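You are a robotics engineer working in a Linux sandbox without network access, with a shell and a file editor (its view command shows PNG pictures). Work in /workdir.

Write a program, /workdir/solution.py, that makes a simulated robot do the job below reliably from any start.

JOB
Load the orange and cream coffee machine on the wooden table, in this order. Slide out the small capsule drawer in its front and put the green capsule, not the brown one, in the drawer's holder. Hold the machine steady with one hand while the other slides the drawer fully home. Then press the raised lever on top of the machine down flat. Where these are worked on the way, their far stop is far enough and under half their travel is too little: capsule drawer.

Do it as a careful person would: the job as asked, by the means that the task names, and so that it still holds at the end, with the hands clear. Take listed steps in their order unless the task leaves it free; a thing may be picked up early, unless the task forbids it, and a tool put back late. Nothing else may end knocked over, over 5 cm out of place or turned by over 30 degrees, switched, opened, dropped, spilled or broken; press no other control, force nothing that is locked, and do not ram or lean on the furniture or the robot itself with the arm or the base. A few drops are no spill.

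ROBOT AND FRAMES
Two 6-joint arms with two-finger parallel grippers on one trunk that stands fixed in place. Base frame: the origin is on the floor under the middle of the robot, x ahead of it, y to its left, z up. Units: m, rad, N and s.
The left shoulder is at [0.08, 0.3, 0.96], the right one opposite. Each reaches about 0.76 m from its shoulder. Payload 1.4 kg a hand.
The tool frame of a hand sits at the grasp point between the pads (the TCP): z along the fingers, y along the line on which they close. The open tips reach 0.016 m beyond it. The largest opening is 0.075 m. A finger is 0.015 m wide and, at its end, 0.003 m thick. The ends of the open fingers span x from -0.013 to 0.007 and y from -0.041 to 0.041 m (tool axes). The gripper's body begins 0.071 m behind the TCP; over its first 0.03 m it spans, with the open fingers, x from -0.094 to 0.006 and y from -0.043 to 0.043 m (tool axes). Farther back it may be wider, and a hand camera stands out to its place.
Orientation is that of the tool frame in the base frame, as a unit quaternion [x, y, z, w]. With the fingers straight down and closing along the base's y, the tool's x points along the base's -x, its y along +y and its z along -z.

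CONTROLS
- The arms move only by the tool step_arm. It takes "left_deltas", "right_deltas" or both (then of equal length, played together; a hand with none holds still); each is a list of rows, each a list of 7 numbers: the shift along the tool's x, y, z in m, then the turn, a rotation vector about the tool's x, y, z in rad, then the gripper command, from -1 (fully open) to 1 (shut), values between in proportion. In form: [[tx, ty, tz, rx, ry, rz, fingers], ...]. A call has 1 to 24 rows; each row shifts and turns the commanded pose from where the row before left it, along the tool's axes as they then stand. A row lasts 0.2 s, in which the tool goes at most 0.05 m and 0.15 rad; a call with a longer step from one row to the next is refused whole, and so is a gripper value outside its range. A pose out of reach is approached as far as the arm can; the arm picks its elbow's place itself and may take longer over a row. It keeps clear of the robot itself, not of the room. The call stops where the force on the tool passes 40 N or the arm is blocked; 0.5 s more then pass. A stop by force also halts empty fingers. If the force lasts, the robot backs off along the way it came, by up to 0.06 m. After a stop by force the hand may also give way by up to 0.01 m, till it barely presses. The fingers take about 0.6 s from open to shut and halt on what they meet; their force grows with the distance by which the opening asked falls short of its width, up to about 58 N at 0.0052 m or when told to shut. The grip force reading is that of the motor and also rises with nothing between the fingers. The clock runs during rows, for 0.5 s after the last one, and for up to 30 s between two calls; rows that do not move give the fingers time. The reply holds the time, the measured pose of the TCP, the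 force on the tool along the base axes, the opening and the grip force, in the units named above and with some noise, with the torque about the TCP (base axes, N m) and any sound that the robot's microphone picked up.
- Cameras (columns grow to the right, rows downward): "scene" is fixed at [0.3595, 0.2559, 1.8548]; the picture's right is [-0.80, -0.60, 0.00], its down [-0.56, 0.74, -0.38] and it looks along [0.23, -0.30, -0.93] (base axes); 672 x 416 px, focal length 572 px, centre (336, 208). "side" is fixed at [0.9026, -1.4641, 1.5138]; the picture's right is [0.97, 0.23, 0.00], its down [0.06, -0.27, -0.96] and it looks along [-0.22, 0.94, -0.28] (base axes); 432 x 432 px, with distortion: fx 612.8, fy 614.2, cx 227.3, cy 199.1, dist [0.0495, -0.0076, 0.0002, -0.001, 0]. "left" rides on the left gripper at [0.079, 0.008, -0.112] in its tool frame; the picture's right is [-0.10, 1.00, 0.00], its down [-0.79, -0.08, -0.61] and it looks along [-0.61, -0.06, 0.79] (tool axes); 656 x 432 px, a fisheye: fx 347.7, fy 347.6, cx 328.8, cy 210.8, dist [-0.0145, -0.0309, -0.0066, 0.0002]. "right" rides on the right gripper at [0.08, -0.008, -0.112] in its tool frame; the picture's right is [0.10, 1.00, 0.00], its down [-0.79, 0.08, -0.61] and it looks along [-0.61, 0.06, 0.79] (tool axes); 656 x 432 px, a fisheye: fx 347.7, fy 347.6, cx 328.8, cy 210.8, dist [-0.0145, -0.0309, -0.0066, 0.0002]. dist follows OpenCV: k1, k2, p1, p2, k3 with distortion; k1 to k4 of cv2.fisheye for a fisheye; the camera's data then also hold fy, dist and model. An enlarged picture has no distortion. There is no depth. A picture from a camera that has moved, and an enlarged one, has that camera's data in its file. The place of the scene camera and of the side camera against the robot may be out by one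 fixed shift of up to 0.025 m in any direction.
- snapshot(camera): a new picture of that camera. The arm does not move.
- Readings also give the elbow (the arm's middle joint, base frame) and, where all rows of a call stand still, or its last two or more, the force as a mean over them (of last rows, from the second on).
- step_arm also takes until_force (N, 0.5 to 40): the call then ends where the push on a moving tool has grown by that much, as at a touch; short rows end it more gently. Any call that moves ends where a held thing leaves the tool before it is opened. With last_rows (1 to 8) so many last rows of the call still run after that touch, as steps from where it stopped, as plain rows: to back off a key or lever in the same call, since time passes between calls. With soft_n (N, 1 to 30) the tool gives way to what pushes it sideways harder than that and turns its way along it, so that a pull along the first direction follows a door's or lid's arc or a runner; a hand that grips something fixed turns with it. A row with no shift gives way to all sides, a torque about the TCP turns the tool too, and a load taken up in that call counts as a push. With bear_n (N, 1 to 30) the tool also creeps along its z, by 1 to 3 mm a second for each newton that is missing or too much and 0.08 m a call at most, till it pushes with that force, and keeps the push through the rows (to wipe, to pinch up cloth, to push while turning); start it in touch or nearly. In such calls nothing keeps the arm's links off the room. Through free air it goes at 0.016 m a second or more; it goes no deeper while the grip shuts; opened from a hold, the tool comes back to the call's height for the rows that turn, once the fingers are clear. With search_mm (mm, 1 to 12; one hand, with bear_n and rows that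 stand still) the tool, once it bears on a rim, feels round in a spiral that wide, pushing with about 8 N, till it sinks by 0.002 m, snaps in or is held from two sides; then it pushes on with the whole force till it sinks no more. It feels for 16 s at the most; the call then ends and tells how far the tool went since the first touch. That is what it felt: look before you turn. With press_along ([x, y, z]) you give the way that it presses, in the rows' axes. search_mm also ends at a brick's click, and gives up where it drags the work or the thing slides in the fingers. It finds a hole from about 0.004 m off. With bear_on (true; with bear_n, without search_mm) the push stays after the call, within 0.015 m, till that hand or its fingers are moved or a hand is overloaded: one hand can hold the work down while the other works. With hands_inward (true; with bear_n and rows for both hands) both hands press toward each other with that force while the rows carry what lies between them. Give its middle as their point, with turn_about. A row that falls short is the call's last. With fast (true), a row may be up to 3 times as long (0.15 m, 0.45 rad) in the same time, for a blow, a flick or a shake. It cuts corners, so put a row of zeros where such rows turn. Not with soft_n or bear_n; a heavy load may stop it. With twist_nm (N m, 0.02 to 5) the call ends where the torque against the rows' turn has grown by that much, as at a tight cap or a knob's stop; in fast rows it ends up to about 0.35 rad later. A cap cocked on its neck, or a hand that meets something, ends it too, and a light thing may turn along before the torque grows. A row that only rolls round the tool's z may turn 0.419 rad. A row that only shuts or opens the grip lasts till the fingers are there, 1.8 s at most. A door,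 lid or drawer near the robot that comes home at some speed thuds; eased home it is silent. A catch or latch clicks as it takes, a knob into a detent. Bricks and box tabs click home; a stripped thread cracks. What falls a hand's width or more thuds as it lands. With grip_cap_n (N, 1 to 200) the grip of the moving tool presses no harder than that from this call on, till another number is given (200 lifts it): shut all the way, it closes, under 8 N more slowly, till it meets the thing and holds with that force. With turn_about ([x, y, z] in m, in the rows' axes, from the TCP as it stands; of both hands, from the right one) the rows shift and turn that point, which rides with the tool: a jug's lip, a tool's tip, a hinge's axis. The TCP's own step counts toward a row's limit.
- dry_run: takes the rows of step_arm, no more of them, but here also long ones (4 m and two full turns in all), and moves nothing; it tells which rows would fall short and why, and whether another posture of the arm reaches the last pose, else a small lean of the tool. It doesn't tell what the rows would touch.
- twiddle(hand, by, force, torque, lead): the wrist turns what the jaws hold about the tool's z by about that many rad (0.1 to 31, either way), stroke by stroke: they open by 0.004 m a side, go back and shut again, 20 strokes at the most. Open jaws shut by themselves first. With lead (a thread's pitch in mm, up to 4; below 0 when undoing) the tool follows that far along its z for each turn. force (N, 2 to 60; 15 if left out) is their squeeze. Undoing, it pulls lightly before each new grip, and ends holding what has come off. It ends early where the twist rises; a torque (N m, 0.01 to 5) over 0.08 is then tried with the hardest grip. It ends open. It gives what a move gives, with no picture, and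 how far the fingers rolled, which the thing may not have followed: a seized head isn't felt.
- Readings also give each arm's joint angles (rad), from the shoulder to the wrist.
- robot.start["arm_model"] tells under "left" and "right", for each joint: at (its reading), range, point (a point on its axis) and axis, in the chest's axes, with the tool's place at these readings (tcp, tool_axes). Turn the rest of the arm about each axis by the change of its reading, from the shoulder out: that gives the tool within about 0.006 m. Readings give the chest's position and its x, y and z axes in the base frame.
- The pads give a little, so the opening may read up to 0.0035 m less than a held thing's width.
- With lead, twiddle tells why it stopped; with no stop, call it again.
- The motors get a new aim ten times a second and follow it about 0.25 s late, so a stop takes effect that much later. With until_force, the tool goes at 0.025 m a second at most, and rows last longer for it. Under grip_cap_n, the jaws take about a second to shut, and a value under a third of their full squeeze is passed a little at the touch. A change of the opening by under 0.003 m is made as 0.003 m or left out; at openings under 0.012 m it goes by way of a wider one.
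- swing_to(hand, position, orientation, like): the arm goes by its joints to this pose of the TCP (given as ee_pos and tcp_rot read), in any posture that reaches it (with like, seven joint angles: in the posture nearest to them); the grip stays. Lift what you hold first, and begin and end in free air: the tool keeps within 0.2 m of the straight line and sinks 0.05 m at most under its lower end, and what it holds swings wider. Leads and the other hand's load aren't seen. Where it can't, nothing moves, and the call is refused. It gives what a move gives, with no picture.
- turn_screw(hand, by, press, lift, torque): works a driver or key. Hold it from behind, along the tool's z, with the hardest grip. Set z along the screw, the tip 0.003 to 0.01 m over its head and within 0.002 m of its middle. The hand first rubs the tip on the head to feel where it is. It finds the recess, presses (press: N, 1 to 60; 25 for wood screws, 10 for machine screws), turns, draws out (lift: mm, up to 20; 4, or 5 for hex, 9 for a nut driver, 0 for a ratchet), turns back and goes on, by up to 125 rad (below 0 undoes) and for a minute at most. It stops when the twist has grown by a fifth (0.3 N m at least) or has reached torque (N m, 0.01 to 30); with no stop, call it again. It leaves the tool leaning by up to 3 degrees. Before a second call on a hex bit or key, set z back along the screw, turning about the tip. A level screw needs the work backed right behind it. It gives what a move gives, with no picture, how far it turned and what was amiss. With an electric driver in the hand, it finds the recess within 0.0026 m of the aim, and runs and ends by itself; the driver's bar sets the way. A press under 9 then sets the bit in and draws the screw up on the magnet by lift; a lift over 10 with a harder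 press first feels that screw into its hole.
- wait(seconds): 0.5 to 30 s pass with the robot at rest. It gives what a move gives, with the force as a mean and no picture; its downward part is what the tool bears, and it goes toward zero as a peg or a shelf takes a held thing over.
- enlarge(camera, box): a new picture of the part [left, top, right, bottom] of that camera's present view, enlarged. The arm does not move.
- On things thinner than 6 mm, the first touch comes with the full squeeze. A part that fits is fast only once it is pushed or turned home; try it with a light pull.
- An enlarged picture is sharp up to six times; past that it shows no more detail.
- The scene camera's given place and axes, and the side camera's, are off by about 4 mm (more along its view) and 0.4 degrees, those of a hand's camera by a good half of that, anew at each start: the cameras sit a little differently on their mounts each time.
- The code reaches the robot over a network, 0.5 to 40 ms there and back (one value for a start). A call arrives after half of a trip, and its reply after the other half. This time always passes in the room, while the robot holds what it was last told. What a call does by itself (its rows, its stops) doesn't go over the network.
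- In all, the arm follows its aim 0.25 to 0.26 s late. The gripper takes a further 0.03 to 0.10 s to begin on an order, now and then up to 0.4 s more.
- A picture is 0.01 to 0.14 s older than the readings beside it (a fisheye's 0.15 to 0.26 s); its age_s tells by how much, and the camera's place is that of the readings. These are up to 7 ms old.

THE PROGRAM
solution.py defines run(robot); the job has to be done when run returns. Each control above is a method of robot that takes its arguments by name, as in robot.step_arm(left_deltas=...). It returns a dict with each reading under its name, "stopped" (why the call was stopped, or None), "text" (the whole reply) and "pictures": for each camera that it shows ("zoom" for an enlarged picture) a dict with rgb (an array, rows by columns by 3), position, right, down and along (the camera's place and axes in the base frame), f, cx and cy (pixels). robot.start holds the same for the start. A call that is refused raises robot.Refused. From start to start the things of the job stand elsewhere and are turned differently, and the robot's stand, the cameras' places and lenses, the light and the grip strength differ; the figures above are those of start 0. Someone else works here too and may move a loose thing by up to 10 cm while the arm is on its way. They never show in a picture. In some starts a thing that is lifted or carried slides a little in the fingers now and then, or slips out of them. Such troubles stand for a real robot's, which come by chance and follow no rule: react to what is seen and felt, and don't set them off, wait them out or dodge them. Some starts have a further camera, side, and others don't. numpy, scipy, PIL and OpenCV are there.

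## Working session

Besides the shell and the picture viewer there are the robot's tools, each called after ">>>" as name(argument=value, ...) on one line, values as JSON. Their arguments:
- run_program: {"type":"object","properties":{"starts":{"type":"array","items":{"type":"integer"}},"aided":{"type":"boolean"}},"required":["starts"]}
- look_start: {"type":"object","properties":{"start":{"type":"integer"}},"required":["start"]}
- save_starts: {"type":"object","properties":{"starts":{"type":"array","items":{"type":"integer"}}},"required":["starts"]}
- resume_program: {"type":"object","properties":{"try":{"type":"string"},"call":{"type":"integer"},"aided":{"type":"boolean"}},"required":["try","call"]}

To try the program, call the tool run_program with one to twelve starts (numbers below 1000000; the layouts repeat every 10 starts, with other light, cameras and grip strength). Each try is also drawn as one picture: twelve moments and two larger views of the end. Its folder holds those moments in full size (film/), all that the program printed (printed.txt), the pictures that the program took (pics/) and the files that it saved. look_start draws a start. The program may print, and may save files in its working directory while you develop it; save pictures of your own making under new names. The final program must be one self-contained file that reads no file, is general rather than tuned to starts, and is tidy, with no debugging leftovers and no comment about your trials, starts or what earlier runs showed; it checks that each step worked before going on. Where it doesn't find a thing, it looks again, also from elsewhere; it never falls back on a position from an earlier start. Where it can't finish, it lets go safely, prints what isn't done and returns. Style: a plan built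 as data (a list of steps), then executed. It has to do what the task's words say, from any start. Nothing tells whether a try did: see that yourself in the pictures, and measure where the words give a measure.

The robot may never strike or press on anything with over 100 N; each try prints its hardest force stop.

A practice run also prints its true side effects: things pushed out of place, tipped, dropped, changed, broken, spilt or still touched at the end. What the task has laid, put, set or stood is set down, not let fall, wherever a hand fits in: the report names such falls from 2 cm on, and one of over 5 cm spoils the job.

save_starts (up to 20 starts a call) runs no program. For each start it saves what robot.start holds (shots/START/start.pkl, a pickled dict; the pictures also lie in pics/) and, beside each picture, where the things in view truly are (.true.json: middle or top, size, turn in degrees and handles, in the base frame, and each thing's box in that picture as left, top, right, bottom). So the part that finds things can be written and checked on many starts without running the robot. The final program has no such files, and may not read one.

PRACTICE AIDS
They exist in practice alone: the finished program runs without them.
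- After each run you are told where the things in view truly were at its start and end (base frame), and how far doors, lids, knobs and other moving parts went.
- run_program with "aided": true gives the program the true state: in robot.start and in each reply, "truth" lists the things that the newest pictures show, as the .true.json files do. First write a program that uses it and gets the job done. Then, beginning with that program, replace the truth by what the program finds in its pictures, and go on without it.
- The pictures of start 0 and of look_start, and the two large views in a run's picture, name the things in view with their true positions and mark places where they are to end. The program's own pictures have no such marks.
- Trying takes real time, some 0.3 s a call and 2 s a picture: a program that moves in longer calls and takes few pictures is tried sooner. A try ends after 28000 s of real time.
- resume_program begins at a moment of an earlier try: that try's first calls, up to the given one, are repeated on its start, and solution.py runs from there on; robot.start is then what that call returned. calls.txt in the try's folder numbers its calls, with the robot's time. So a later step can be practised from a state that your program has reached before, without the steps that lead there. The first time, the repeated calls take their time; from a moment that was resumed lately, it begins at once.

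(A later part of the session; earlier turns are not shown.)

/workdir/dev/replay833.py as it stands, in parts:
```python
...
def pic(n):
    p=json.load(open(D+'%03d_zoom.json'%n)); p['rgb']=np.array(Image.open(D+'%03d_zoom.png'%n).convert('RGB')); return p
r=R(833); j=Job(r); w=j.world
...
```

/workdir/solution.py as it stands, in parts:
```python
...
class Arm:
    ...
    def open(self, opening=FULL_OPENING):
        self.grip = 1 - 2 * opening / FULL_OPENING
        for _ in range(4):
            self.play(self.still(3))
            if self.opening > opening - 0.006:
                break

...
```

```bash
cd /workdir && cp final_v4.py solution.py && head -75 runs/044_start833/log.txt | cut -c1-190; grep -o " s=[0-9.-]*" runs/044_start833/log.txt | tr -d '\n'
```

```text
> take_capsule
     grasp left heading -39 (0) tilt 45 lean 44 cpu 3 clutter [[0.81, -0.31, 0.79], [0.39, -0.03, 0.79]]
  #2 t79.6 l n3  uvz [294.2 -59.3  62. ] F(uvz) [ 2.1 -1.8  1.7] w 0.0580  
  #3 t80.8 l n3  uvz [300.2  -9.1  82.9] F(uvz) [ 2.9 -3.3 -2.4] w 0.0580  
  #4 pic left s=0.0705 C=[0.452,-0.022,0.765]/0 M=[0.703,-0.022]/-95.0/0 lev=54.4 C=[0.396,-0.028,0.764]/0
     capsule overlap 0.79 (next 0.78) xyz [ 0.453 -0.029  0.77 ] uvz [246.8  31.   12.5] axis [ 0.021 -0.023  1.   ]
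     no grasp
!! take_capsule there is no room to take the capsule
Could not pick up the green capsule: there is no room to take the capsule.
> let_go
  #5 t87.9 r n2  uvz [367.2 400.2 242.7] F(uvz) [ 1.9 -1.4 -0.9] w 0.0745  
  #6 t88.9 l n2  uvz [298.8  -9.5  84.4] F(uvz) [ 1.3 -1.  -0.8] w 0.0580  
  #7 t90.2 l n3  uvz [299.1  -9.7  84.1] F(uvz) [ 2.1 -1.5 -0.6] w 0.0750  
  #8 t91.3 l n3  uvz [321.5 -25.1 112.9] F(uvz) [-4.1  2.2 -1. ] w 0.0750  
> clear_hands
  #9 t95.0 l n15  uvz [ 435.5 -368.3  247.1] F(uvz) [ 1.7  0.4 -3.3] w 0.0750  
> find_machine
  #10 pic scene
  #11 pic scene
     machine fit n 122 share 0.78 s 0.0687 lev 54.2 corr [-1.3 -2.9 -6.3]
     machine fit n 119 share 0.75 s 0.0685 lev 54.0 corr [25.6 -4.3 87.7]
     machine fit n 127 share 0.80 s 0.0686 lev 54.1 corr [10.1 -1.8 41. ]
> overview 
> clear_hands
  #12 pic scene
     machine fit n 130 share 0.80 s 0.0686 lev 54.1 corr [0.2 0.1 1. ]
> release_machine
> overview 
> clear_hands
  #13 pic scene
     machine fit n 134 share 0.83 s 0.0686 lev 54.2 corr [0.1 0.  0.5]
> find_capsule
> clear_hands
  #14 pic scene
  #15 pic scene
     capsule overlap 0.90 (next 0.90) xyz [ 0.451 -0.022  0.772] uvz [249.2  23.3  13.9] axis [ 0.003 -0.002  1.   ]
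     grasp right heading 50 (0) tilt 45 lean 45 cpu 3 clutter [[0.81, -0.31, 0.79], [0.39, -0.03, 0.79]]
> take_capsule
     grasp right heading 50 (0) tilt 45 lean 45 cpu 3 clutter [[0.81, -0.31, 0.79], [0.39, -0.03, 0.79]]
> survey right
  #16 t107.1 r n14  uvz [304.3  41.9 258.5] F(uvz) [ 4.8  4.8 -2.8] w 0.0745  
  #17 pic right
     machine fit n 104 share 0.65 s 0.0691 lev 54.2 corr [ 1.3 -3.1  4.8]
  #18 t108.8 r n3  uvz [305.5  37.7 263.6] F(uvz) [ 2.   2.1 -1.4] w 0.0580  
  #19 t111.0 r n8  uvz [282.1  73.8  85.9] F(uvz) [0.  0.  2.2] w 0.0580  
  #20 pic right
     capsule overlap 0.61 (next 0.58) xyz [ 0.454 -0.02   0.766] uvz [247.   19.9  11.4] axis [-0.001  0.003  1.   ]
  #21 t113.0 r n3  uvz [270.   53.3  61. ] F(uvz) [2.4 2.3 1.2] w 0.0580  
  #22 pic right
     capsule overlap 0.69 (next 0.68) xyz [ 0.454 -0.016  0.767] uvz [247.6  16.8  11.9] axis [0.003 0.015 1.   ]
  #23 t116.3 r n8  uvz [265.9  38.4  47.9] F(uvz) [2.9 2.9 1.5] w 0.0580  
  #24 pic right
     capsule overlap 0.61 (next 0.61) xyz [ 0.456 -0.014  0.765] uvz [245.8  14.4  10.5] axis [0.03  0.035 0.999]
  #25 t119.8 r n5  uvz [249.   18.2  26. ] F(uvz) [ 3.4  2.6 -0.1] w 0.0580  
  #26 t120.8 r n2  uvz [248.6  20.5  23. ] F(uvz) [ 1.8 -0.6  1. ] w 0.0580  
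     settled [ 0.8 -1.   1.4]
  #27 t122.9 r n2 {'grip_cap_n': 12} uvz [247.6  20.6  23.5] F(uvz) [1.4 1.3 1.6] w 0.0382  
  #28 t123.8 r n2 {'grip_cap_n': 12} uvz [247.6  20.6  23.5] F(uvz) [0.7 0.5 1.4] w 0.0382  
  #29 t126.0 r n8  uvz [270.2  51.   58.8] F(uvz) [-2.4 -1.6 -1.3] w 0.0382  
  #30 pic right C=[0.428,-0.049,0.8]/1
     capsule overlap 0.70 (next 0.70) xyz [ 0.432 -0.046  0.803] uvz [266.6  47.7  48.5] axis [0.011 0.004 1.   ]
     in hand [ 3.8 -1.  10.7] [-0.692  0.006 -0.722]
  #31 pic right
     capsule overlap 0.71 (next 0.71) xyz [ 0.432 -0.046  0.803] uvz [266.7  47.8  48.6] axis [0.011 0.004 1.   ]
     in hand [ 3.8 -0.9 10.6] [-0.692  0.003 -0.722]
> set_capsule
  #32 t132.3 r n17  uvz [163.6   0.6 261.3] F(uvz) [ 3.3  2.5 -1.2] w 0.0382  
  #33 pic right C=[0.544,-0.008,0.999]/1
     capsule overlap 0.69 (next 0.64) xyz [ 0.546 -0.007  1.004] uvz [156.4   0.2 249.4] axis [-0.054 -0.007  0.998]
     in hand [ 3.1 -0.9 13.5] [-0.736  0.004 -0.677]
  #34 pic right
     machine fit n 107 share 0.61 s 0.0699 lev 54.2 corr [-4.1 -0.5 -3.2]
  #35 t135.3 r n6  uvz [169.1  -1.7 221.8] F(uvz) [-3.2 -3.3  0.1] w 0.0382  
  #36 t136.2 r n2  uvz [167.6   0.7 222.1] F(uvz) [-1.  -0.3 -0.4] w 0.0382  
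  #37 t137.1 r n2  uvz [170.2  -1.9 223.1] F(uvz) [-3.6 -3.9  0. ] w 0.0382  
 s=0.0705 s=-0.0000 s=0.0000
```

```bash
cd /workdir && cmp solution.py final_v4.py && grep -c "pickle\|open('" solution.py; grep -n "index, troubled = 0" solution.py; ls shots | sort -n | tr '\n' ' '
```

```text
0
1561:    index, troubled = 0, False
0 1 2 3 4 5 6 7 8 9 10 11 12 13 14 15 16 17 18 19 533 833 
```

>>> run_program(starts=[1040,1151,1262,1373,1484,1595,1606,1717,1828,1939,2043,2156])

```text
start 1040: the program ran to its end; ended at 356 s after 218 calls; force stops 0; side effects: none; picture: runs/045_start1040/film.png
truly, at the start (base frame, m): capsule drawer middle [0.576, 0.042, 0.924], slid to 0.0 (shut 0.0, open 0.072); coffee capsule middle [0.506, -0.181, 0.764], turned -28.0 degrees; capsule holder top [0.599, 0.037, 0.924], turned -103.0 degrees; capsule coffee machine middle [0.687, 0.017, 0.871], turned -103.0 degrees; piercing lever middle [0.66, 0.023, 1.079], turned to 54.3 degrees (shut 0.0, open 55.0); crumb of crust middle [0.428, 0.244, 0.753], turned -46.0 degrees; crumb of crust middle [0.405, 0.228, 0.751], turned 22.0 degrees; crumb of crust middle [0.45, 0.224, 0.752], turned -113.0 degrees; crumb of crust middle [0.475, 0.24, 0.752], turned 180.0 degrees; coffee capsule middle [0.5, -0.24, 0.764], turned -180.0 degrees; napkin middle [0.477, 0.387, 0.751], its own corners [[0.62, 0.525, 0.751], [0.36, 0.532, 0.753], [0.345, 0.266, 0.751], [0.605, 0.259, 0.752]], 100% lying open; short coffee button middle [0.606, 0.075, 0.995], slid to -0.0 (shut 0.0, open 0.002); mandarin middle [0.708, 0.27, 0.779], turned 180.0 degrees; long coffee button middle [0.588, -0.001, 0.995], slid to -0.0 (shut 0.0, open 0.002); fruit bowl middle [0.75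, 0.27, 0.779], turned -180.0 degrees; mandarin middle [0.763, 0.242, 0.778], turned 180.0 degrees
truly, at the end (base frame, m): capsule drawer middle [0.59, 0.035, 0.924], slid to 0.0 (shut 0.0, open 0.072); coffee capsule middle [0.609, 0.029, 0.939], turned -50.0 degrees; capsule holder top [0.613, 0.03, 0.924], turned -103.0 degrees; capsule coffee machine middle [0.701, 0.01, 0.871], turned -103.0 degrees; piercing lever middle [0.635, 0.025, 1.002], turned to 0.1 degrees (shut 0.0, open 55.0); napkin middle [0.477, 0.387, 0.751], its own corners [[0.62, 0.525, 0.751], [0.36, 0.532, 0.753], [0.345, 0.266, 0.751], [0.605, 0.259, 0.752]], 100% lying open; crumb of crust middle [0.428, 0.244, 0.753], turned -46.0 degrees; crumb of crust middle [0.405, 0.228, 0.751], turned 22.0 degrees; crumb of crust middle [0.475, 0.24, 0.752], turned 180.0 degrees; coffee capsule middle [0.5, -0.24, 0.764], turned -180.0 degrees; short coffee button middle [0.619, 0.069, 0.995], slid to -0.0 (shut 0.0, open 0.002)
truly, parts that move: capsule drawer slides from 0 (shut) to 72 (open) mm: 0 at the start, 0 to 70.9 on the way, 0 at the end; piercing lever turns from 0 (shut) to 55 (open) degrees: 54.3 at the start, 0.1 to 54.4 on the way, 0.1 at the end; short coffee button slides from 0 (shut) to 2 (open) mm: -0 at the start, -0 to -0 on the way, -0 at the end; long coffee button slides from 0 (shut) to 2 (open) mm: -0 at the start, -0 to -0 on the way, -0 at the end
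Could not pick up the green capsule: there is no room to take the capsule.
Could not let go of the machine: the drawer stands out by 0.006 m.
Done: the capsule is in, the drawer is home and the lever is flat.

start 1151: the program ran to its end; ended at 253 s after 152 calls; force stops 0; side effects: none; picture: runs/045_start1151/film.png
truly, at the start (base frame, m): capsule drawer middle [0.56, -0.018, 0.924], slid to 0.0001 (shut 0.0, open 0.072); coffee capsule middle [0.419, -0.075, 0.764], turned -150.0 degrees; capsule holder top [0.582, -0.009, 0.924], turned -69.0 degrees; capsule coffee machine middle [0.667, 0.023, 0.871], turned -69.0 degrees; piercing lever middle [0.641, 0.013, 1.079], turned to 54.3 degrees (shut 0.0, open 55.0); coffee capsule middle [0.4, -0.24, 0.764], turned -180.0 degrees; crumb of crust middle [0.375, 0.24, 0.752], turned 180.0 degrees; crumb of crust middle [0.328, 0.244, 0.753], turned -46.0 degrees; crumb of crust middle [0.35, 0.224, 0.752], turned -113.0 degrees; napkin middle [0.377, 0.387, 0.751], its own corners [[0.52, 0.525, 0.751], [0.26, 0.532, 0.753], [0.245, 0.266, 0.751], [0.505, 0.259, 0.752]], 100% lying open; crumb of crust middle [0.305, 0.228, 0.751], turned 22.0 degrees; mandarin middle [0.608, 0.27, 0.779], turned 180.0 degrees; fruit bowl middle [0.65, 0.27, 0.779], turned -180.0 degrees; mandarin middle [0.663, 0.242, 0.778], turned 180.0 degrees; mandarin middle [0.672, 0.299, 0.779], turned -179.0 degrees; baguette middle [0.65, 0.48, 0.776], turned 180.0 degrees
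truly, at the end (base frame, m): capsule drawer middle [0.562, -0.018, 0.924], slid to 0.0 (shut 0.0, open 0.072); coffee capsule middle [0.581, -0.011, 0.939], turned -167.0 degrees; capsule holder top [0.584, -0.009, 0.924], turned -69.0 degrees; capsule coffee machine middle [0.669, 0.023, 0.871], turned -69.0 degrees; piercing lever middle [0.606, -0.001, 1.002], turned to 0.2 degrees (shut 0.0, open 55.0); napkin middle [0.377, 0.387, 0.751], its own corners [[0.52, 0.525, 0.751], [0.26, 0.532, 0.753], [0.245, 0.266, 0.751], [0.505, 0.259, 0.752]], 100% lying open; crumb of crust middle [0.328, 0.244, 0.753], turned -46.0 degrees; crumb of crust middle [0.375, 0.24, 0.752], turned 180.0 degrees; crumb of crust middle [0.305, 0.228, 0.751], turned 22.0 degrees; crumb of crust middle [0.35, 0.224, 0.752], turned -113.0 degrees; coffee capsule middle [0.4, -0.24, 0.764], turned -180.0 degrees; mandarin middle [0.608, 0.27, 0.779], turned 180.0 degrees; baguette middle [0.65, 0.48, 0.776], turned 180.0 degrees; fruit bowl middle [0.65, 0.27, 0.779], turned -180.0 degrees; mandarin middle [0.672, 0.299, 0.779], turned -179.0 degrees; mandarin middle [0.663, 0.242, 0.778], turned 180.0 degrees
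truly, parts that move: capsule drawer slides from 0 (shut) to 72 (open) mm: 0.1 at the start, 0 to 69.9 on the way, 0 at the end; piercing lever turns from 0 (shut) to 55 (open) degrees: 54.3 at the start, 0.2 to 54.5 on the way, 0.2 at the end; long coffee button slides from 0 (shut) to 2 (open) mm: -0 at the start, -0 to -0 on the way, -0 at the end; short coffee button slides from 0 (shut) to 2 (open) mm: -0 at the start, -0 to -0 on the way, -0 at the end; radio tuning knob turns from 0 (shut) to 270 (open) degrees: 0 at the start, 0 to 0 on the way, 0 at the end; radio volume knob turns from 0 (shut) to 270 (open) degrees: 0 at the start, 0 to 0 on the way, 0 at the end
Done: the capsule is in, the drawer is home and the lever is flat.

start 1262: the program ran to its end; ended at 234 s after 154 calls; force stops 0; side effects: none; picture: runs/045_start1262/film.png
truly, at the start (base frame, m): capsule drawer middle [0.488, 0.03, 0.924], slid to 0.0001 (shut 0.0, open 0.072); coffee capsule middle [0.355, -0.065, 0.764], turned -158.0 degrees; capsule holder top [0.511, 0.03, 0.924], turned -90.0 degrees; capsule coffee machine middle [0.602, 0.03, 0.871], turned -90.0 degrees; piercing lever middle [0.575, 0.03, 1.079], turned to 54.4 degrees (shut 0.0, open 55.0); coffee capsule middle [0.35, -0.24, 0.764], turned -180.0 degrees; crumb of crust middle [0.325, 0.24, 0.752], turned 180.0 degrees; napkin middle [0.327, 0.387, 0.751], its own corners [[0.47, 0.525, 0.751], [0.21, 0.532, 0.753], [0.195, 0.266, 0.751], [0.455, 0.259, 0.752]], 100% lying open; crumb of crust middle [0.3, 0.224, 0.752], turned -113.0 degrees; crumb of crust middle [0.278, 0.244, 0.753], turned -46.0 degrees; mandarin middle [0.558, 0.27, 0.779], turned 180.0 degrees;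 crumb of crust middle [0.255, 0.228, 0.751], turned 22.0 degrees; fruit bowl middle [0.6, 0.27, 0.779], turned -180.0 degrees; mandarin middle [0.613, 0.242, 0.778], turned 180.0 degrees; mandarin middle [0.622, 0.299, 0.779], turned -179.0 degrees; short coffee button middle [0.51, 0.069, 0.995], slid to -0.0 (shut 0.0, open 0.002)
truly, at the end (base frame, m): capsule drawer middle [0.488, 0.03, 0.924], slid to 0.0 (shut 0.0, open 0.072); coffee capsule middle [0.511, 0.028, 0.939], turned 150.0 degrees; capsule holder top [0.512, 0.03, 0.924], turned -90.0 degrees; capsule coffee machine middle [0.602, 0.03, 0.871], turned -90.0 degrees; piercing lever middle [0.535, 0.03, 1.002], turned to 0.2 degrees (shut 0.0, open 55.0); napkin middle [0.327, 0.387, 0.751], its own corners [[0.47, 0.525, 0.751], [0.21, 0.532, 0.753], [0.195, 0.266, 0.751], [0.455, 0.259, 0.752]], 100% lying open; coffee capsule middle [0.35, -0.24, 0.764], turned -180.0 degrees; crumb of crust middle [0.278, 0.244, 0.753], turned -46.0 degrees; crumb of crust middle [0.325, 0.24, 0.752], turned 180.0 degrees; crumb of crust middle [0.3, 0.224, 0.752], turned -113.0 degrees; crumb of crust middle [0.255, 0.228, 0.751], turned 22.0 degrees; mandarin middle [0.558, 0.27, 0.779], turned 180.0 degrees; short coffee button middle [0.51, 0.069, 0.995], slid to -0.0 (shut 0.0, open 0.002); baguette middle [0.6, 0.48, 0.776], turned 180.0 degrees; fruit bowl middle [0.6, 0.27, 0.779], turned -180.0 degrees; mandarin middle [0.622, 0.299, 0.779], turned -179.0 degrees
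truly, parts that move: capsule drawer slides from 0 (shut) to 72 (open) mm: 0.1 at the start, 0 to 69.6 on the way, 0 at the end; piercing lever turns from 0 (shut) to 55 (open) degrees: 54.4 at the start, 0 to 54.6 on the way, 0.2 at the end; short coffee button slides from 0 (shut) to 2 (open) mm: -0 at the start, -0 to -0 on the way, -0 at the end; long coffee button slides from 0 (shut) to 2 (open) mm: -0 at the start, -0 to -0 on the way, -0 at the end
Done: the capsule is in, the drawer is home and the lever is flat.

start 1373: the program ran to its end; ended at 262 s after 161 calls; force stops 0; side effects: none; picture: runs/045_start1373/film.png
truly, at the start (base frame, m): capsule drawer middle [0.59, -0.011, 0.924], slid to 0.0001 (shut 0.0, open 0.072); coffee capsule middle [0.447, 0.048, 0.764], turned -90.0 degrees; capsule holder top [0.613, -0.013, 0.924], turned -95.0 degrees; capsule coffee machine middle [0.704, -0.021, 0.871], turned -95.0 degrees; piercing lever middle [0.676, -0.019, 1.079], turned to 54.3 degrees (shut 0.0, open 55.0); coffee capsule middle [0.396, -0.028, 0.764], turned 135.0 degrees; long coffee button middle [0.608, -0.052, 0.995], slid to -0.0 (shut 0.0, open 0.002); tea towel middle [0.572, -0.573, 1.037], its own corners [[0.661, -0.478, 0.911], [0.473, -0.657, 0.913], [0.491, -0.667, 0.918], [0.67, -0.483, 0.921]], 6% lying open; short coffee button middle [0.615, 0.026, 0.995], slid to -0.0 (shut 0.0, open 0.002); capsule coffee machine plug middle [0.807, -0.31, 0.771], turned 134.0 degrees
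truly, at the end (base frame, m): capsule drawer middle [0.59, -0.011, 0.924], slid to 0.0 (shut 0.0, open 0.072); coffee capsule middle [0.615, -0.014, 0.939], turned -64.0 degrees; capsule holder top [0.613, -0.013, 0.924], turned -95.0 degrees; capsule coffee machine middle [0.703, -0.022, 0.871], turned -95.0 degrees; piercing lever middle [0.637, -0.015, 1.003], turned to 0.3 degrees (shut 0.0, open 55.0); tea towel middle [0.572, -0.573, 1.037], its own corners [[0.661, -0.478, 0.911], [0.473, -0.657, 0.913], [0.491, -0.667, 0.918], [0.67, -0.483, 0.921]], 6% lying open; coffee capsule middle [0.396, -0.028, 0.764], turned 135.0 degrees
truly, parts that move: capsule drawer slides from 0 (shut) to 72 (open) mm: 0.1 at the start, 0 to 70.4 on the way, 0 at the end; piercing lever turns from 0 (shut) to 55 (open) degrees: 54.3 at the start, 0.3 to 54.5 on the way, 0.3 at the end; long coffee button slides from 0 (shut) to 2 (open) mm: -0 at the start, -0 to -0 on the way, -0 at the end; short coffee button slides from 0 (shut) to 2 (open) mm: -0 at the start, -0 to -0 on the way, -0 at the end; radio tuning knob turns from 0 (shut) to 270 (open) degrees: 0 at the start, 0 to 0 on the way, 0 at the end
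Done: the capsule is in, the drawer is home and the lever is flat.

start 1484: the program ran to its end; ended at 252 s after 157 calls; force stops 0; side effects: none; picture: runs/045_start1484/film.png
truly, at the start (base frame, m): capsule drawer middle [0.521, -0.111, 0.924], slid to 0.0001 (shut 0.0, open 0.072); coffee capsule middle [0.397, -0.132, 0.764], turned -99.0 degrees; capsule holder top [0.539, -0.097, 0.924], turned -52.0 degrees; capsule coffee machine middle [0.611, -0.041, 0.871], turned -52.0 degrees; piercing lever middle [0.589, -0.058, 1.079], turned to 54.3 degrees (shut 0.0, open 55.0); coffee capsule middle [0.4, -0.24, 0.764], turned -180.0 degrees; crumb of crust middle [0.375, 0.24, 0.752], turned 180.0 degrees; crumb of crust middle [0.328, 0.244, 0.753], turned -46.0 degrees; crumb of crust middle [0.35, 0.224, 0.752], turned -113.0 degrees; napkin middle [0.377, 0.387, 0.751], its own corners [[0.52, 0.525, 0.751], [0.26, 0.532, 0.753], [0.245, 0.266, 0.751], [0.505, 0.259, 0.752]], 100% lying open; crumb of crust middle [0.305, 0.228, 0.751], turned 22.0 degrees; mandarin middle [0.608, 0.27, 0.779], turned 180.0 degrees; long coffee button middle [0.562, -0.128, 0.995], slid to -0.0 (shut 0.0, open 0.002); fruit bowl middle [0.65, 0.27, 0.779], turned -180.0 degrees; short coffee button middle [0.514, -0.067, 0.995], slid to -0.0 (shut 0.0, open 0.002); mandarin middle [0.663, 0.242, 0.778], turned 180.0 degrees
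truly, at the end (base frame, m): capsule drawer middle [0.52, -0.11, 0.924], slid to 0.0 (shut 0.0, open 0.072); coffee capsule middle [0.535, -0.098, 0.939], turned -133.0 degrees; capsule holder top [0.538, -0.096, 0.924], turned -52.0 degrees; capsule coffee machine middle [0.61, -0.04, 0.871], turned -52.0 degrees; piercing lever middle [0.557, -0.081, 1.002], turned to 0.2 degrees (shut 0.0, open 55.0); napkin middle [0.377, 0.387, 0.751], its own corners [[0.52, 0.525, 0.751], [0.26, 0.532, 0.753], [0.245, 0.266, 0.751], [0.505, 0.259, 0.752]], 100% lying open; coffee capsule middle [0.4, -0.24, 0.764], turned -180.0 degrees; crumb of crust middle [0.328, 0.244, 0.753], turned -46.0 degrees; crumb of crust middle [0.305, 0.228, 0.751], turned 22.0 degrees; crumb of crust middle [0.375, 0.24, 0.752], turned 180.0 degrees; crumb of crust middle [0.35, 0.224, 0.752], turned -113.0 degrees; long coffee button middle [0.561, -0.128, 0.995], slid to -0.0 (shut 0.0, open 0.002); short coffee button middle [0.513, -0.066, 0.995], slid to -0.0 (shut 0.0, open 0.002); mandarin middle [0.608, 0.27, 0.779], turned 180.0 degrees; baguette middle [0.65, 0.48, 0.776], turned 180.0 degrees; fruit bowl middle [0.65, 0.27, 0.779], turned -180.0 degrees
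truly, parts that move: capsule drawer slides from 0 (shut) to 72 (open) mm: 0.1 at the start, 0 to 69.6 on the way, 0 at the end; piercing lever turns from 0 (shut) to 55 (open) degrees: 54.3 at the start, 0.2 to 54.4 on the way, 0.2 at the end; long coffee button slides from 0 (shut) to 2 (open) mm: -0 at the start, -0 to -0 on the way, -0 at the end; short coffee button slides from 0 (shut) to 2 (open) mm: -0 at the start, -0 to -0 on the way, -0 at the end
Done: the capsule is in, the drawer is home and the lever is flat.

start 1595: the program ran to its end; ended at 234 s after 148 calls; force stops 0; side effects: none; picture: runs/045_start1595/film.png
truly, at the start (base frame, m): capsule drawer middle [0.537, 0.102, 0.924], slid to 0.0001 (shut 0.0, open 0.072); coffee capsule middle [0.385, -0.022, 0.764], turned -61.0 degrees; capsule holder top [0.56, 0.105, 0.924], turned -83.0 degrees; capsule coffee machine middle [0.65, 0.116, 0.871], turned -83.0 degrees; piercing lever middle [0.623, 0.113, 1.079], turned to 54.4 degrees (shut 0.0, open 55.0); crumb of crust middle [0.375, 0.34, 0.752], turned 180.0 degrees; crumb of crust middle [0.35, 0.324, 0.752], turned -113.0 degrees; crumb of crust middle [0.328, 0.344, 0.753], turned -46.0 degrees; crumb of crust middle [0.305, 0.328, 0.751], turned 22.0 degrees; coffee capsule middle [0.4, -0.14, 0.764], turned -180.0 degrees; napkin middle [0.377, 0.487, 0.751], its own corners [[0.52, 0.625, 0.751], [0.26, 0.632, 0.753], [0.245, 0.366, 0.751], [0.505, 0.359, 0.752]], 100% lying open; short coffee button middle [0.553, 0.143, 0.995], slid to -0.0 (shut 0.0, open 0.002); mandarin middle [0.608, 0.37, 0.779], turned 180.0 degrees; fruit bowl middle [0.65, 0.37, 0.779], turned -180.0 degrees; mandarin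 middle [0.663, 0.342, 0.778], turned 180.0 degrees; long coffee button middle [0.563, 0.066, 0.995], slid to -0.0 (shut 0.0, open 0.002)
truly, at the end (base frame, m): capsule drawer middle [0.537, 0.101, 0.924], slid to 0.0 (shut 0.0, open 0.072); coffee capsule middle [0.557, 0.106, 0.939], turned -6.0 degrees; capsule holder top [0.56, 0.104, 0.924], turned -82.0 degrees; capsule coffee machine middle [0.65, 0.116, 0.871], turned -82.0 degrees; piercing lever middle [0.583, 0.107, 1.003], turned to 0.6 degrees (shut 0.0, open 55.0); crumb of crust middle [0.328, 0.344, 0.753], turned -46.0 degrees; crumb of crust middle [0.305, 0.328, 0.751], turned 22.0 degrees; crumb of crust middle [0.35, 0.324, 0.752], turned -113.0 degrees; crumb of crust middle [0.375, 0.34, 0.752], turned 180.0 degrees; napkin middle [0.377, 0.487, 0.751], its own corners [[0.52, 0.625, 0.751], [0.26, 0.632, 0.753], [0.245, 0.366, 0.751], [0.505, 0.359, 0.752]], 100% lying open; short coffee button middle [0.553, 0.142, 0.995], slid to -0.0 (shut 0.0, open 0.002); coffee capsule middle [0.4, -0.14, 0.764], turned -180.0 degrees; mandarin middle [0.608, 0.37, 0.779], turned 180.0 degrees; long coffee button middle [0.564, 0.065, 0.995], slid to -0.0 (shut 0.0, open 0.002); fruit bowl middle [0.65, 0.37, 0.779], turned -180.0 degrees; mandarin middle [0.663, 0.342, 0.778], turned 180.0 degrees
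truly, parts that move: capsule drawer slides from 0 (shut) to 72 (open) mm: 0.1 at the start, 0 to 69.5 on the way, 0 at the end; piercing lever turns from 0 (shut) to 55 (open) degrees: 54.4 at the start, 0.6 to 54.5 on the way, 0.6 at the end; short coffee button slides from 0 (shut) to 2 (open) mm: -0 at the start, -0 to -0 on the way, -0 at the end; long coffee button slides from 0 (shut) to 2 (open) mm: -0 at the start, -0 to -0 on the way, -0 at the end
Done: the capsule is in, the drawer is home and the lever is flat.

start 1606: the program ran to its end; ended at 235 s after 156 calls; force stops 0; side effects: none; picture: runs/045_start1606/film.png
truly, at the start (base frame, m): capsule drawer middle [0.528, -0.011, 0.924], slid to 0.0001 (shut 0.0, open 0.072); coffee capsule middle [0.459, -0.163, 0.764], turned -139.0 degrees; capsule holder top [0.551, -0.003, 0.924], turned -72.0 degrees; capsule coffee machine middle [0.637, 0.025, 0.871], turned -72.0 degrees; piercing lever middle [0.611, 0.016, 1.079], turned to 54.3 degrees (shut 0.0, open 55.0); coffee capsule middle [0.45, -0.24, 0.764], turned -180.0 degrees; crumb of crust middle [0.378, 0.244, 0.753], turned -46.0 degrees; crumb of crust middle [0.425, 0.24, 0.752], turned 180.0 degrees; crumb of crust middle [0.4, 0.224, 0.752], turned -113.0 degrees; crumb of crust middle [0.355, 0.228, 0.751], turned 22.0 degrees; napkin middle [0.427, 0.387, 0.751], its own corners [[0.57, 0.525, 0.751], [0.31, 0.532, 0.753], [0.295, 0.266, 0.751], [0.555, 0.259, 0.752]], 100% lying open; mandarin middle [0.658, 0.27, 0.779], turned 180.0 degrees; short coffee button middle [0.537, 0.033, 0.995], slid to -0.0 (shut 0.0, open 0.002); fruit bowl middle [0.7, 0.27, 0.779], turned -180.0 degrees;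 long coffee button middle [0.561, -0.041, 0.995], slid to -0.0 (shut 0.0, open 0.002); mandarin middle [0.713, 0.242, 0.778], turned 180.0 degrees
truly, at the end (base frame, m): capsule drawer middle [0.528, -0.011, 0.924], slid to 0.0 (shut 0.0, open 0.072); coffee capsule middle [0.551, -0.005, 0.939], turned -109.0 degrees; capsule holder top [0.551, -0.003, 0.924], turned -72.0 degrees; capsule coffee machine middle [0.637, 0.025, 0.871], turned -72.0 degrees; piercing lever middle [0.573, 0.004, 1.002], turned to 0.1 degrees (shut 0.0, open 55.0); napkin middle [0.427, 0.387, 0.751], its own corners [[0.57, 0.525, 0.751], [0.31, 0.532, 0.753], [0.295, 0.266, 0.751], [0.555, 0.259, 0.752]], 100% lying open; crumb of crust middle [0.378, 0.244, 0.753], turned -46.0 degrees; crumb of crust middle [0.355, 0.228, 0.751], turned 22.0 degrees; coffee capsule middle [0.45, -0.24, 0.764], turned -180.0 degrees; crumb of crust middle [0.4, 0.224, 0.752], turned -113.0 degrees; crumb of crust middle [0.425, 0.24, 0.752], turned 180.0 degrees; long coffee button middle [0.561, -0.041, 0.995], slid to -0.0 (shut 0.0, open 0.002); short coffee button middle [0.537, 0.033, 0.995], slid to -0.0 (shut 0.0, open 0.002); mandarin middle [0.658, 0.27, 0.779], turned 180.0 degrees
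truly, parts that move: capsule drawer slides from 0 (shut) to 72 (open) mm: 0.1 at the start, 0 to 70.2 on the way, 0 at the end; piercing lever turns from 0 (shut) to 55 (open) degrees: 54.3 at the start, 0.1 to 54.4 on the way, 0.1 at the end; short coffee button slides from 0 (shut) to 2 (open) mm: -0 at the start, -0 to -0 on the way, -0 at the end; long coffee button slides from 0 (shut) to 2 (open) mm: -0 at the start, -0 to -0 on the way, -0 at the end
Done: the capsule is in, the drawer is home and the lever is flat.

start 1717: the program ran to its end; ended at 238 s after 153 calls; force stops 0; side effects: none; picture: runs/045_start1717/film.png
truly, at the start (base frame, m): capsule drawer middle [0.506, 0.04, 0.924], slid to 0.0 (shut 0.0, open 0.072); coffee capsule middle [0.381, -0.09, 0.764], turned -112.0 degrees; capsule holder top [0.528, 0.032, 0.924], turned -109.0 degrees; capsule coffee machine middle [0.614, 0.003, 0.871], turned -109.0 degrees; piercing lever middle [0.588, 0.012, 1.079], turned to 54.3 degrees (shut 0.0, open 55.0); coffee capsule middle [0.4, -0.24, 0.764], turned -180.0 degrees; crumb of crust middle [0.375, 0.24, 0.752], turned 180.0 degrees; crumb of crust middle [0.328, 0.244, 0.753], turned -46.0 degrees; crumb of crust middle [0.35, 0.224, 0.752], turned -113.0 degrees; napkin middle [0.377, 0.387, 0.751], its own corners [[0.52, 0.525, 0.751], [0.26, 0.532, 0.753], [0.245, 0.266, 0.751], [0.505, 0.259, 0.752]], 100% lying open; crumb of crust middle [0.305, 0.228, 0.751], turned 22.0 degrees; mandarin middle [0.608, 0.27, 0.779], turned 180.0 degrees; fruit bowl middle [0.65, 0.27, 0.779], turned -180.0 degrees; short coffee button middle [0.539, 0.07, 0.995], slid to -0.0 (shut 0.0, open 0.002); mandarin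 middle [0.663, 0.242, 0.778], turned 180.0 degrees; mandarin middle [0.672, 0.299, 0.779], turned -179.0 degrees
truly, at the end (base frame, m): capsule drawer middle [0.506, 0.04, 0.924], slid to 0.0 (shut 0.0, open 0.072); coffee capsule middle [0.524, 0.035, 0.939], turned -79.0 degrees; capsule holder top [0.528, 0.033, 0.924], turned -109.0 degrees; capsule coffee machine middle [0.614, 0.004, 0.871], turned -109.0 degrees; piercing lever middle [0.55, 0.025, 1.003], turned to 0.4 degrees (shut 0.0, open 55.0); napkin middle [0.377, 0.387, 0.751], its own corners [[0.52, 0.525, 0.751], [0.26, 0.532, 0.753], [0.245, 0.266, 0.751], [0.505, 0.259, 0.752]], 100% lying open; coffee capsule middle [0.4, -0.24, 0.764], turned -180.0 degrees; crumb of crust middle [0.328, 0.244, 0.753], turned -46.0 degrees; crumb of crust middle [0.375, 0.24, 0.752], turned 180.0 degrees; crumb of crust middle [0.305, 0.228, 0.751], turned 22.0 degrees; crumb of crust middle [0.35, 0.224, 0.752], turned -113.0 degrees; mandarin middle [0.608, 0.27, 0.779], turned 180.0 degrees; short coffee button middle [0.539, 0.07, 0.995], slid to -0.0 (shut 0.0, open 0.002); baguette middle [0.65, 0.48, 0.776], turned 180.0 degrees; long coffee button middle [0.514, -0.003, 0.995], slid to -0.0 (shut 0.0, open 0.002); fruit bowl middle [0.65, 0.27, 0.779], turned -180.0 degrees
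truly, parts that move: capsule drawer slides from 0 (shut) to 72 (open) mm: 0 at the start, 0 to 72 on the way, 0 at the end; piercing lever turns from 0 (shut) to 55 (open) degrees: 54.3 at the start, 0.4 to 54.4 on the way, 0.4 at the end; short coffee button slides from 0 (shut) to 2 (open) mm: -0 at the start, -0 to -0 on the way, -0 at the end; long coffee button slides from 0 (shut) to 2 (open) mm: -0 at the start, -0 to -0 on the way, -0 at the end
Done: the capsule is in, the drawer is home and the lever is flat.

start 1828: the program ran to its end; ended at 232 s after 150 calls; force stops 0; side effects: none; picture: runs/045_start1828/film.png
truly, at the start (base frame, m): capsule drawer middle [0.552, -0.026, 0.924], slid to 0.0001 (shut 0.0, open 0.072); coffee capsule middle [0.404, -0.208, 0.764], turned 95.0 degrees; capsule holder top [0.572, -0.039, 0.924], turned -124.0 degrees; capsule coffee machine middle [0.647, -0.09, 0.871], turned -124.0 degrees; piercing lever middle [0.624, -0.075, 1.079], turned to 54.3 degrees (shut 0.0, open 55.0); coffee capsule middle [0.4, -0.29, 0.764], turned -180.0 degrees; napkin middle [0.377, 0.337, 0.751], its own corners [[0.52, 0.475, 0.751], [0.26, 0.482, 0.753], [0.245, 0.216, 0.751], [0.505, 0.209, 0.752]], 100% lying open; crumb of crust middle [0.375, 0.19, 0.752], turned 180.0 degrees; crumb of crust middle [0.328, 0.194, 0.753], turned -46.0 degrees; crumb of crust middle [0.35, 0.174, 0.752], turned -113.0 degrees; crumb of crust middle [0.305, 0.178, 0.751], turned 22.0 degrees; mandarin middle [0.608, 0.22, 0.779], turned 180.0 degrees; fruit bowl middle [0.65, 0.22, 0.779], turned -180.0 degrees; mandarin middle [0.672, 0.249, 0.779], turned -179.0 degrees; long coffee button middle [0.548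, -0.07, 0.995], slid to -0.0 (shut 0.0, open 0.002); baguette middle [0.65, 0.43, 0.776], turned 180.0 degrees
truly, at the end (base frame, m): capsule drawer middle [0.553, -0.025, 0.924], slid to 0.0 (shut 0.0, open 0.072); coffee capsule middle [0.569, -0.035, 0.939], turned 116.0 degrees; capsule holder top [0.572, -0.038, 0.924], turned -125.0 degrees; capsule coffee machine middle [0.647, -0.09, 0.871], turned -125.0 degrees; piercing lever middle [0.592, -0.052, 1.002], turned to 0.0 degrees (shut 0.0, open 55.0); napkin middle [0.377, 0.337, 0.751], its own corners [[0.52, 0.475, 0.751], [0.26, 0.482, 0.753], [0.245, 0.216, 0.751], [0.505, 0.209, 0.752]], 100% lying open; coffee capsule middle [0.4, -0.29, 0.764], turned -180.0 degrees; crumb of crust middle [0.328, 0.194, 0.753], turned -46.0 degrees; crumb of crust middle [0.375, 0.19, 0.752], turned 180.0 degrees; crumb of crust middle [0.305, 0.178, 0.751], turned 22.0 degrees; crumb of crust middle [0.35, 0.174, 0.752], turned -113.0 degrees; long coffee button middle [0.549, -0.069, 0.995], slid to -0.0 (shut 0.0, open 0.002); mandarin middle [0.608, 0.22, 0.779], turned 180.0 degrees; baguette middle [0.65, 0.43, 0.776], turned 180.0 degrees; fruit bowl middle [0.65, 0.22, 0.779], turned -180.0 degrees; mandarin middle [0.672, 0.249, 0.779], turned -179.0 degrees
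truly, parts that move: capsule drawer slides from 0 (shut) to 72 (open) mm: 0.1 at the start, 0 to 72 on the way, 0 at the end; piercing lever turns from 0 (shut) to 55 (open) degrees: 54.3 at the start, 0 to 54.4 on the way, 0 at the end; long coffee button slides from 0 (shut) to 2 (open) mm: -0 at the start, -0 to -0 on the way, -0 at the end; short coffee button slides from 0 (shut) to 2 (open) mm: -0 at the start, -0 to -0 on the way, -0 at the end
Done: the capsule is in, the drawer is home and the lever is flat.

start 1939: the program ran to its end; ended at 227 s after 149 calls; force stops 0; side effects: none; picture: runs/045_start1939/film.png
truly, at the start (base frame, m): capsule drawer middle [0.517, 0.012, 0.924], slid to 0.0001 (shut 0.0, open 0.072); coffee capsule middle [0.385, -0.064, 0.764], turned -62.0 degrees; capsule holder top [0.54, 0.006, 0.924], turned -105.0 degrees; capsule coffee machine middle [0.627, -0.018, 0.871], turned -105.0 degrees; piercing lever middle [0.6, -0.01, 1.079], turned to 54.3 degrees (shut 0.0, open 55.0); coffee capsule middle [0.4, -0.24, 0.764], turned -180.0 degrees; crumb of crust middle [0.375, 0.24, 0.752], turned 180.0 degrees; napkin middle [0.377, 0.387, 0.751], its own corners [[0.52, 0.525, 0.751], [0.26, 0.532, 0.753], [0.245, 0.266, 0.751], [0.505, 0.259, 0.752]], 100% lying open; crumb of crust middle [0.328, 0.244, 0.753], turned -46.0 degrees; crumb of crust middle [0.35, 0.224, 0.752], turned -113.0 degrees; crumb of crust middle [0.305, 0.228, 0.751], turned 22.0 degrees; mandarin middle [0.608, 0.27, 0.779], turned 180.0 degrees; fruit bowl middle [0.65, 0.27, 0.779], turned -180.0 degrees; mandarin middle [0.663, 0.242, 0.778], turned 180.0 degrees; mandarin middle [0.672, 0.299, 0.779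], turned -179.0 degrees; short coffee button middle [0.548, 0.044, 0.995], slid to -0.0 (shut 0.0, open 0.002)
truly, at the end (base frame, m): capsule drawer middle [0.517, 0.013, 0.924], slid to 0.0 (shut 0.0, open 0.072); coffee capsule middle [0.535, 0.005, 0.939], turned -44.0 degrees; capsule holder top [0.54, 0.007, 0.924], turned -105.0 degrees; capsule coffee machine middle [0.627, -0.017, 0.871], turned -105.0 degrees; piercing lever middle [0.562, 0.001, 1.002], turned to 0.1 degrees (shut 0.0, open 55.0); napkin middle [0.377, 0.387, 0.751], its own corners [[0.52, 0.525, 0.751], [0.26, 0.532, 0.753], [0.245, 0.266, 0.751], [0.505, 0.259, 0.752]], 100% lying open; coffee capsule middle [0.4, -0.24, 0.764], turned -180.0 degrees; crumb of crust middle [0.328, 0.244, 0.753], turned -46.0 degrees; crumb of crust middle [0.305, 0.228, 0.751], turned 22.0 degrees; crumb of crust middle [0.375, 0.24, 0.752], turned 180.0 degrees; crumb of crust middle [0.35, 0.224, 0.752], turned -113.0 degrees; mandarin middle [0.608, 0.27, 0.779], turned 180.0 degrees; long coffee button middle [0.527, -0.03, 0.995], slid to -0.0 (shut 0.0, open 0.002); short coffee button middle [0.548, 0.045, 0.995], slid to -0.0 (shut 0.0, open 0.002); baguette middle [0.65, 0.48, 0.776], turned 180.0 degrees; fruit bowl middle [0.65, 0.27, 0.779], turned -180.0 degrees
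truly, parts that move: capsule drawer slides from 0 (shut) to 72 (open) mm: 0.1 at the start, 0 to 69.9 on the way, 0 at the end; piercing lever turns from 0 (shut) to 55 (open) degrees: 54.3 at the start, -0 to 54.4 on the way, 0.1 at the end; short coffee button slides from 0 (shut) to 2 (open) mm: -0 at the start, -0 to -0 on the way, -0 at the end; long coffee button slides from 0 (shut) to 2 (open) mm: -0 at the start, -0 to -0 on the way, -0 at the end
Done: the capsule is in, the drawer is home and the lever is flat.

start 2043: the program ran to its end; ended at 247 s after 159 calls; force stops 0; side effects: none; picture: runs/045_start2043/film.png
truly, at the start (base frame, m): capsule drawer middle [0.59, -0.011, 0.924], slid to 0.0001 (shut 0.0, open 0.072); coffee capsule middle [0.447, 0.048, 0.764], turned -90.0 degrees; capsule holder top [0.613, -0.013, 0.924], turned -95.0 degrees; capsule coffee machine middle [0.704, -0.021, 0.871], turned -95.0 degrees; piercing lever middle [0.676, -0.019, 1.079], turned to 54.3 degrees (shut 0.0, open 55.0); coffee capsule middle [0.396, -0.028, 0.764], turned 135.0 degrees; long coffee button middle [0.608, -0.052, 0.995], slid to -0.0 (shut 0.0, open 0.002); tea towel middle [0.572, -0.573, 1.037], its own corners [[0.661, -0.478, 0.911], [0.473, -0.657, 0.913], [0.491, -0.667, 0.918], [0.67, -0.483, 0.921]], 6% lying open; short coffee button middle [0.615, 0.026, 0.995], slid to -0.0 (shut 0.0, open 0.002); capsule coffee machine plug middle [0.807, -0.31, 0.771], turned 134.0 degrees
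truly, at the end (base frame, m): capsule drawer middle [0.59, -0.011, 0.924], slid to 0.0 (shut 0.0, open 0.072); coffee capsule middle [0.61, -0.011, 0.939], turned -72.0 degrees; capsule holder top [0.613, -0.013, 0.924], turned -95.0 degrees; capsule coffee machine middle [0.703, -0.021, 0.871], turned -95.0 degrees; piercing lever middle [0.636, -0.015, 1.003], turned to 0.6 degrees (shut 0.0, open 55.0); tea towel middle [0.572, -0.573, 1.037], its own corners [[0.661, -0.478, 0.911], [0.473, -0.657, 0.913], [0.491, -0.667, 0.918], [0.67, -0.483, 0.921]], 6% lying open; coffee capsule middle [0.396, -0.028, 0.764], turned 135.0 degrees
truly, parts that move: capsule drawer slides from 0 (shut) to 72 (open) mm: 0.1 at the start, 0 to 70.6 on the way, 0 at the end; piercing lever turns from 0 (shut) to 55 (open) degrees: 54.3 at the start, 0.5 to 54.4 on the way, 0.6 at the end; long coffee button slides from 0 (shut) to 2 (open) mm: -0 at the start, -0 to -0 on the way, -0 at the end; short coffee button slides from 0 (shut) to 2 (open) mm: -0 at the start, -0 to -0 on the way, -0 at the end; radio tuning knob turns from 0 (shut) to 270 (open) degrees: 0 at the start, 0 to 0 on the way, 0 at the end
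Done: the capsule is in, the drawer is home and the lever is flat.

start 2156: the program ran to its end; ended at 234 s after 155 calls; force stops 0; side effects: none; picture: runs/045_start2156/film.png
truly, at the start (base frame, m): capsule drawer middle [0.528, -0.011, 0.924], slid to 0.0001 (shut 0.0, open 0.072); coffee capsule middle [0.459, -0.163, 0.764], turned -139.0 degrees; capsule holder top [0.551, -0.003, 0.924], turned -72.0 degrees; capsule coffee machine middle [0.637, 0.025, 0.871], turned -72.0 degrees; piercing lever middle [0.611, 0.016, 1.079], turned to 54.3 degrees (shut 0.0, open 55.0); coffee capsule middle [0.45, -0.24, 0.764], turned -180.0 degrees; crumb of crust middle [0.378, 0.244, 0.753], turned -46.0 degrees; crumb of crust middle [0.425, 0.24, 0.752], turned 180.0 degrees; crumb of crust middle [0.4, 0.224, 0.752], turned -113.0 degrees; crumb of crust middle [0.355, 0.228, 0.751], turned 22.0 degrees; napkin middle [0.427, 0.387, 0.751], its own corners [[0.57, 0.525, 0.751], [0.31, 0.532, 0.753], [0.295, 0.266, 0.751], [0.555, 0.259, 0.752]], 100% lying open; mandarin middle [0.658, 0.27, 0.779], turned 180.0 degrees; short coffee button middle [0.537, 0.033, 0.995], slid to -0.0 (shut 0.0, open 0.002); fruit bowl middle [0.7, 0.27, 0.779], turned -180.0 degrees; long coffee button middle [0.561, -0.041, 0.995], slid to -0.0 (shut 0.0, open 0.002); mandarin middle [0.713, 0.242, 0.778], turned 180.0 degrees
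truly, at the end (base frame, m): capsule drawer middle [0.528, -0.011, 0.924], slid to 0.0 (shut 0.0, open 0.072); coffee capsule middle [0.548, -0.005, 0.939], turned -170.0 degrees; capsule holder top [0.551, -0.003, 0.924], turned -72.0 degrees; capsule coffee machine middle [0.637, 0.025, 0.871], turned -72.0 degrees; piercing lever middle [0.573, 0.004, 1.002], turned to 0.1 degrees (shut 0.0, open 55.0); napkin middle [0.427, 0.387, 0.751], its own corners [[0.57, 0.525, 0.751], [0.31, 0.532, 0.753], [0.295, 0.266, 0.751], [0.555, 0.259, 0.752]], 100% lying open; crumb of crust middle [0.378, 0.244, 0.753], turned -46.0 degrees; crumb of crust middle [0.355, 0.228, 0.751], turned 22.0 degrees; coffee capsule middle [0.45, -0.24, 0.764], turned -180.0 degrees; crumb of crust middle [0.4, 0.224, 0.752], turned -113.0 degrees; crumb of crust middle [0.425, 0.24, 0.752], turned 180.0 degrees; long coffee button middle [0.561, -0.041, 0.995], slid to -0.0 (shut 0.0, open 0.002); short coffee button middle [0.537, 0.033, 0.995], slid to -0.0 (shut 0.0, open 0.002); mandarin middle [0.658, 0.27, 0.779], turned 180.0 degrees
truly, parts that move: capsule drawer slides from 0 (shut) to 72 (open) mm: 0.1 at the start, 0 to 70.6 on the way, 0 at the end; piercing lever turns from 0 (shut) to 55 (open) degrees: 54.3 at the start, 0.1 to 54.5 on the way, 0.1 at the end; short coffee button slides from 0 (shut) to 2 (open) mm: -0 at the start, -0 to -0 on the way, -0 at the end; long coffee button slides from 0 (shut) to 2 (open) mm: -0 at the start, -0 to -0 on the way, -0 at the end
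Done: the capsule is in, the drawer is home and the lever is flat.
```

```bash
cd /workdir && cmp solution.py final_v4.py && echo same; cat runs/045_start1040/printed.txt; awk '{printf "%s:%s:%s ", $1,$2,substr($4,1,1)}' runs/045_start1040/calls.txt; echo; ls runs/045_start1040/pics/*zoom.png | sed 's/.*pics.//; s/_zoom.png//' | tr '\n' ' '
```

```text
same
Could not pick up the green capsule: there is no room to take the capsule.
Could not let go of the machine: the drawer stands out by 0.006 m.
Done: the capsule is in, the drawer is home and the lever is flat.
1:0.1:e 2:0.3:e 3:3.2:s 4:5.1:s 5:5.2:e 6:9.5:s 7:9.6:e 8:13.1:s 9:14.0:s 10:17.1:s 11:17.1:e 12:19.8:s 13:19.8:e 14:21.3:s 15:22.2:s 16:23.4:s 17:26.1:s 18:29.4:s 19:29.4:e 20:32.0:s 21:32.0:e 22:33.5:s 23:34.5:s 24:36.6:s 25:37.6:s 26:38.9:s 27:40.0:s 28:41.0:s 29:41.0:e 30:45.1:s 31:46.1:s 32:47.0:s 33:47.1:e 34:48.5:s 35:49.7:s 36:51.2:s 37:52.4:s 38:56.4:s 39:58.4:s 40:61.6:s 41:61.6:e 42:62.0:e 43:62.1:e 44:66.5:s 45:66.6:e 46:68.3:s 47:72.5:s 48:72.5:e 49:74.5:s 50:74.6:e 51:81.1:s 52:82.4:s 53:83.5:s 54:84.5:s 55:96.2:s 56:96.2:e 57:96.5:e 58:97.3:e 59:97.6:e 60:97.9:e 61:98.0:e 62:106.2:s 63:106.2:e 64:107.9:s 65:110.9:s 66:111.0:e 67:112.9:s 68:112.9:e 69:115.0:s 70:115.0:e 71:118.4:s 72:120.8:s 73:121.7:s 74:124.3:s 75:124.4:e 76:125.3:e 77:130.2:s 78:130.2:e 79:130.9:e 80:134.3:s 81:135.2:s 82:136.2:s 83:136.2:e 84:136.9:e 85:138.4:s 86:139.5:s 87:140.8:s 88:141.9:s 89:143.7:s 90:145.2:s 91:146.6:s 92:150.8:s 93:153.7:s 94:153.7:e 95:155.0:e 96:157.9:s 97:161.8:s 98:161.8:e 99:165.7:s 100:166.6:s 101:169.8:s 102:169.9:e 103:172.3:s 104:172.3:e 105:174.9:s 106:175.8:s 107:177.2:s 108:179.7:s 109:182.6:s 110:182.6:e 111:184.1:s 112:184.2:e 113:185.9:s 114:188.0:s 115:188.9:s 116:191.7:s 117:192.6:s 118:194.2:s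 119:195.1:s 120:196.5:s 121:197.6:s 122:199.2:s 123:200.3:s 124:204.3:s 125:205.9:s 126:209.3:s 127:209.4:e 128:210.6:s 129:211.5:s 130:211.6:e 131:211.8:e 132:212.7:e 133:216.8:s 134:216.9:e 135:221.3:s 136:222.2:s 137:225.1:s 138:225.1:e 139:227.6:s 140:227.7:e 141:229.0:s 142:230.1:s 143:232.7:s 144:235.9:s 145:235.9:e 146:237.4:s 147:237.5:e 148:239.2:s 149:240.1:s 150:242.2:s 151:243.2:s 152:244.3:s 153:245.5:s 154:246.4:s 155:247.4:s 156:248.3:s 157:249.3:s 158:250.2:s 159:251.1:s 160:252.1:s 161:253.0:s 162:254.4:s 163:255.7:s 164:256.9:s 165:258.4:s 166:259.6:s 167:263.6:s 168:265.1:s 169:268.6:s 170:268.6:e 171:274.2:s 172:274.3:e 173:280.6:s 174:280.6:e 175:284.2:s 176:284.3:e 177:287.6:s 178:287.6:e 179:288.9:s 180:288.9:e 181:290.3:s 182:291.3:s 183:293.0:s 184:294.0:s 185:295.5:s 186:297.1:s 187:298.6:s 188:300.4:s 189:302.3:s 190:304.4:s 191:306.6:s 192:308.9:s 193:311.3:s 194:313.6:s 195:316.0:s 196:318.1:s 197:320.1:s 198:321.8:s 199:323.3:s 200:324.9:s 201:326.4:s 202:328.0:s 203:329.8:s 204:331.4:s 205:332.9:s 206:334.4:s 207:336.0:s 208:337.5:s 209:339.1:s 210:340.6:s 211:342.0:s 212:343.3:s 213:344.5:s 214:348.1:s 215:348.1:e 216:351.9:s 217:352.0:e 218:355.8:s 
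001 002 006 008 013 016 023 026 035 040 051 052 053 055 059 062 070 071 072 073 074 075 078 081 084 086 092 093 096 097 101 102 114 115 119 124 126 133 136 153 156 157 158 161 165 167 173 175 200 203 205 207 209 212 250 252 
```

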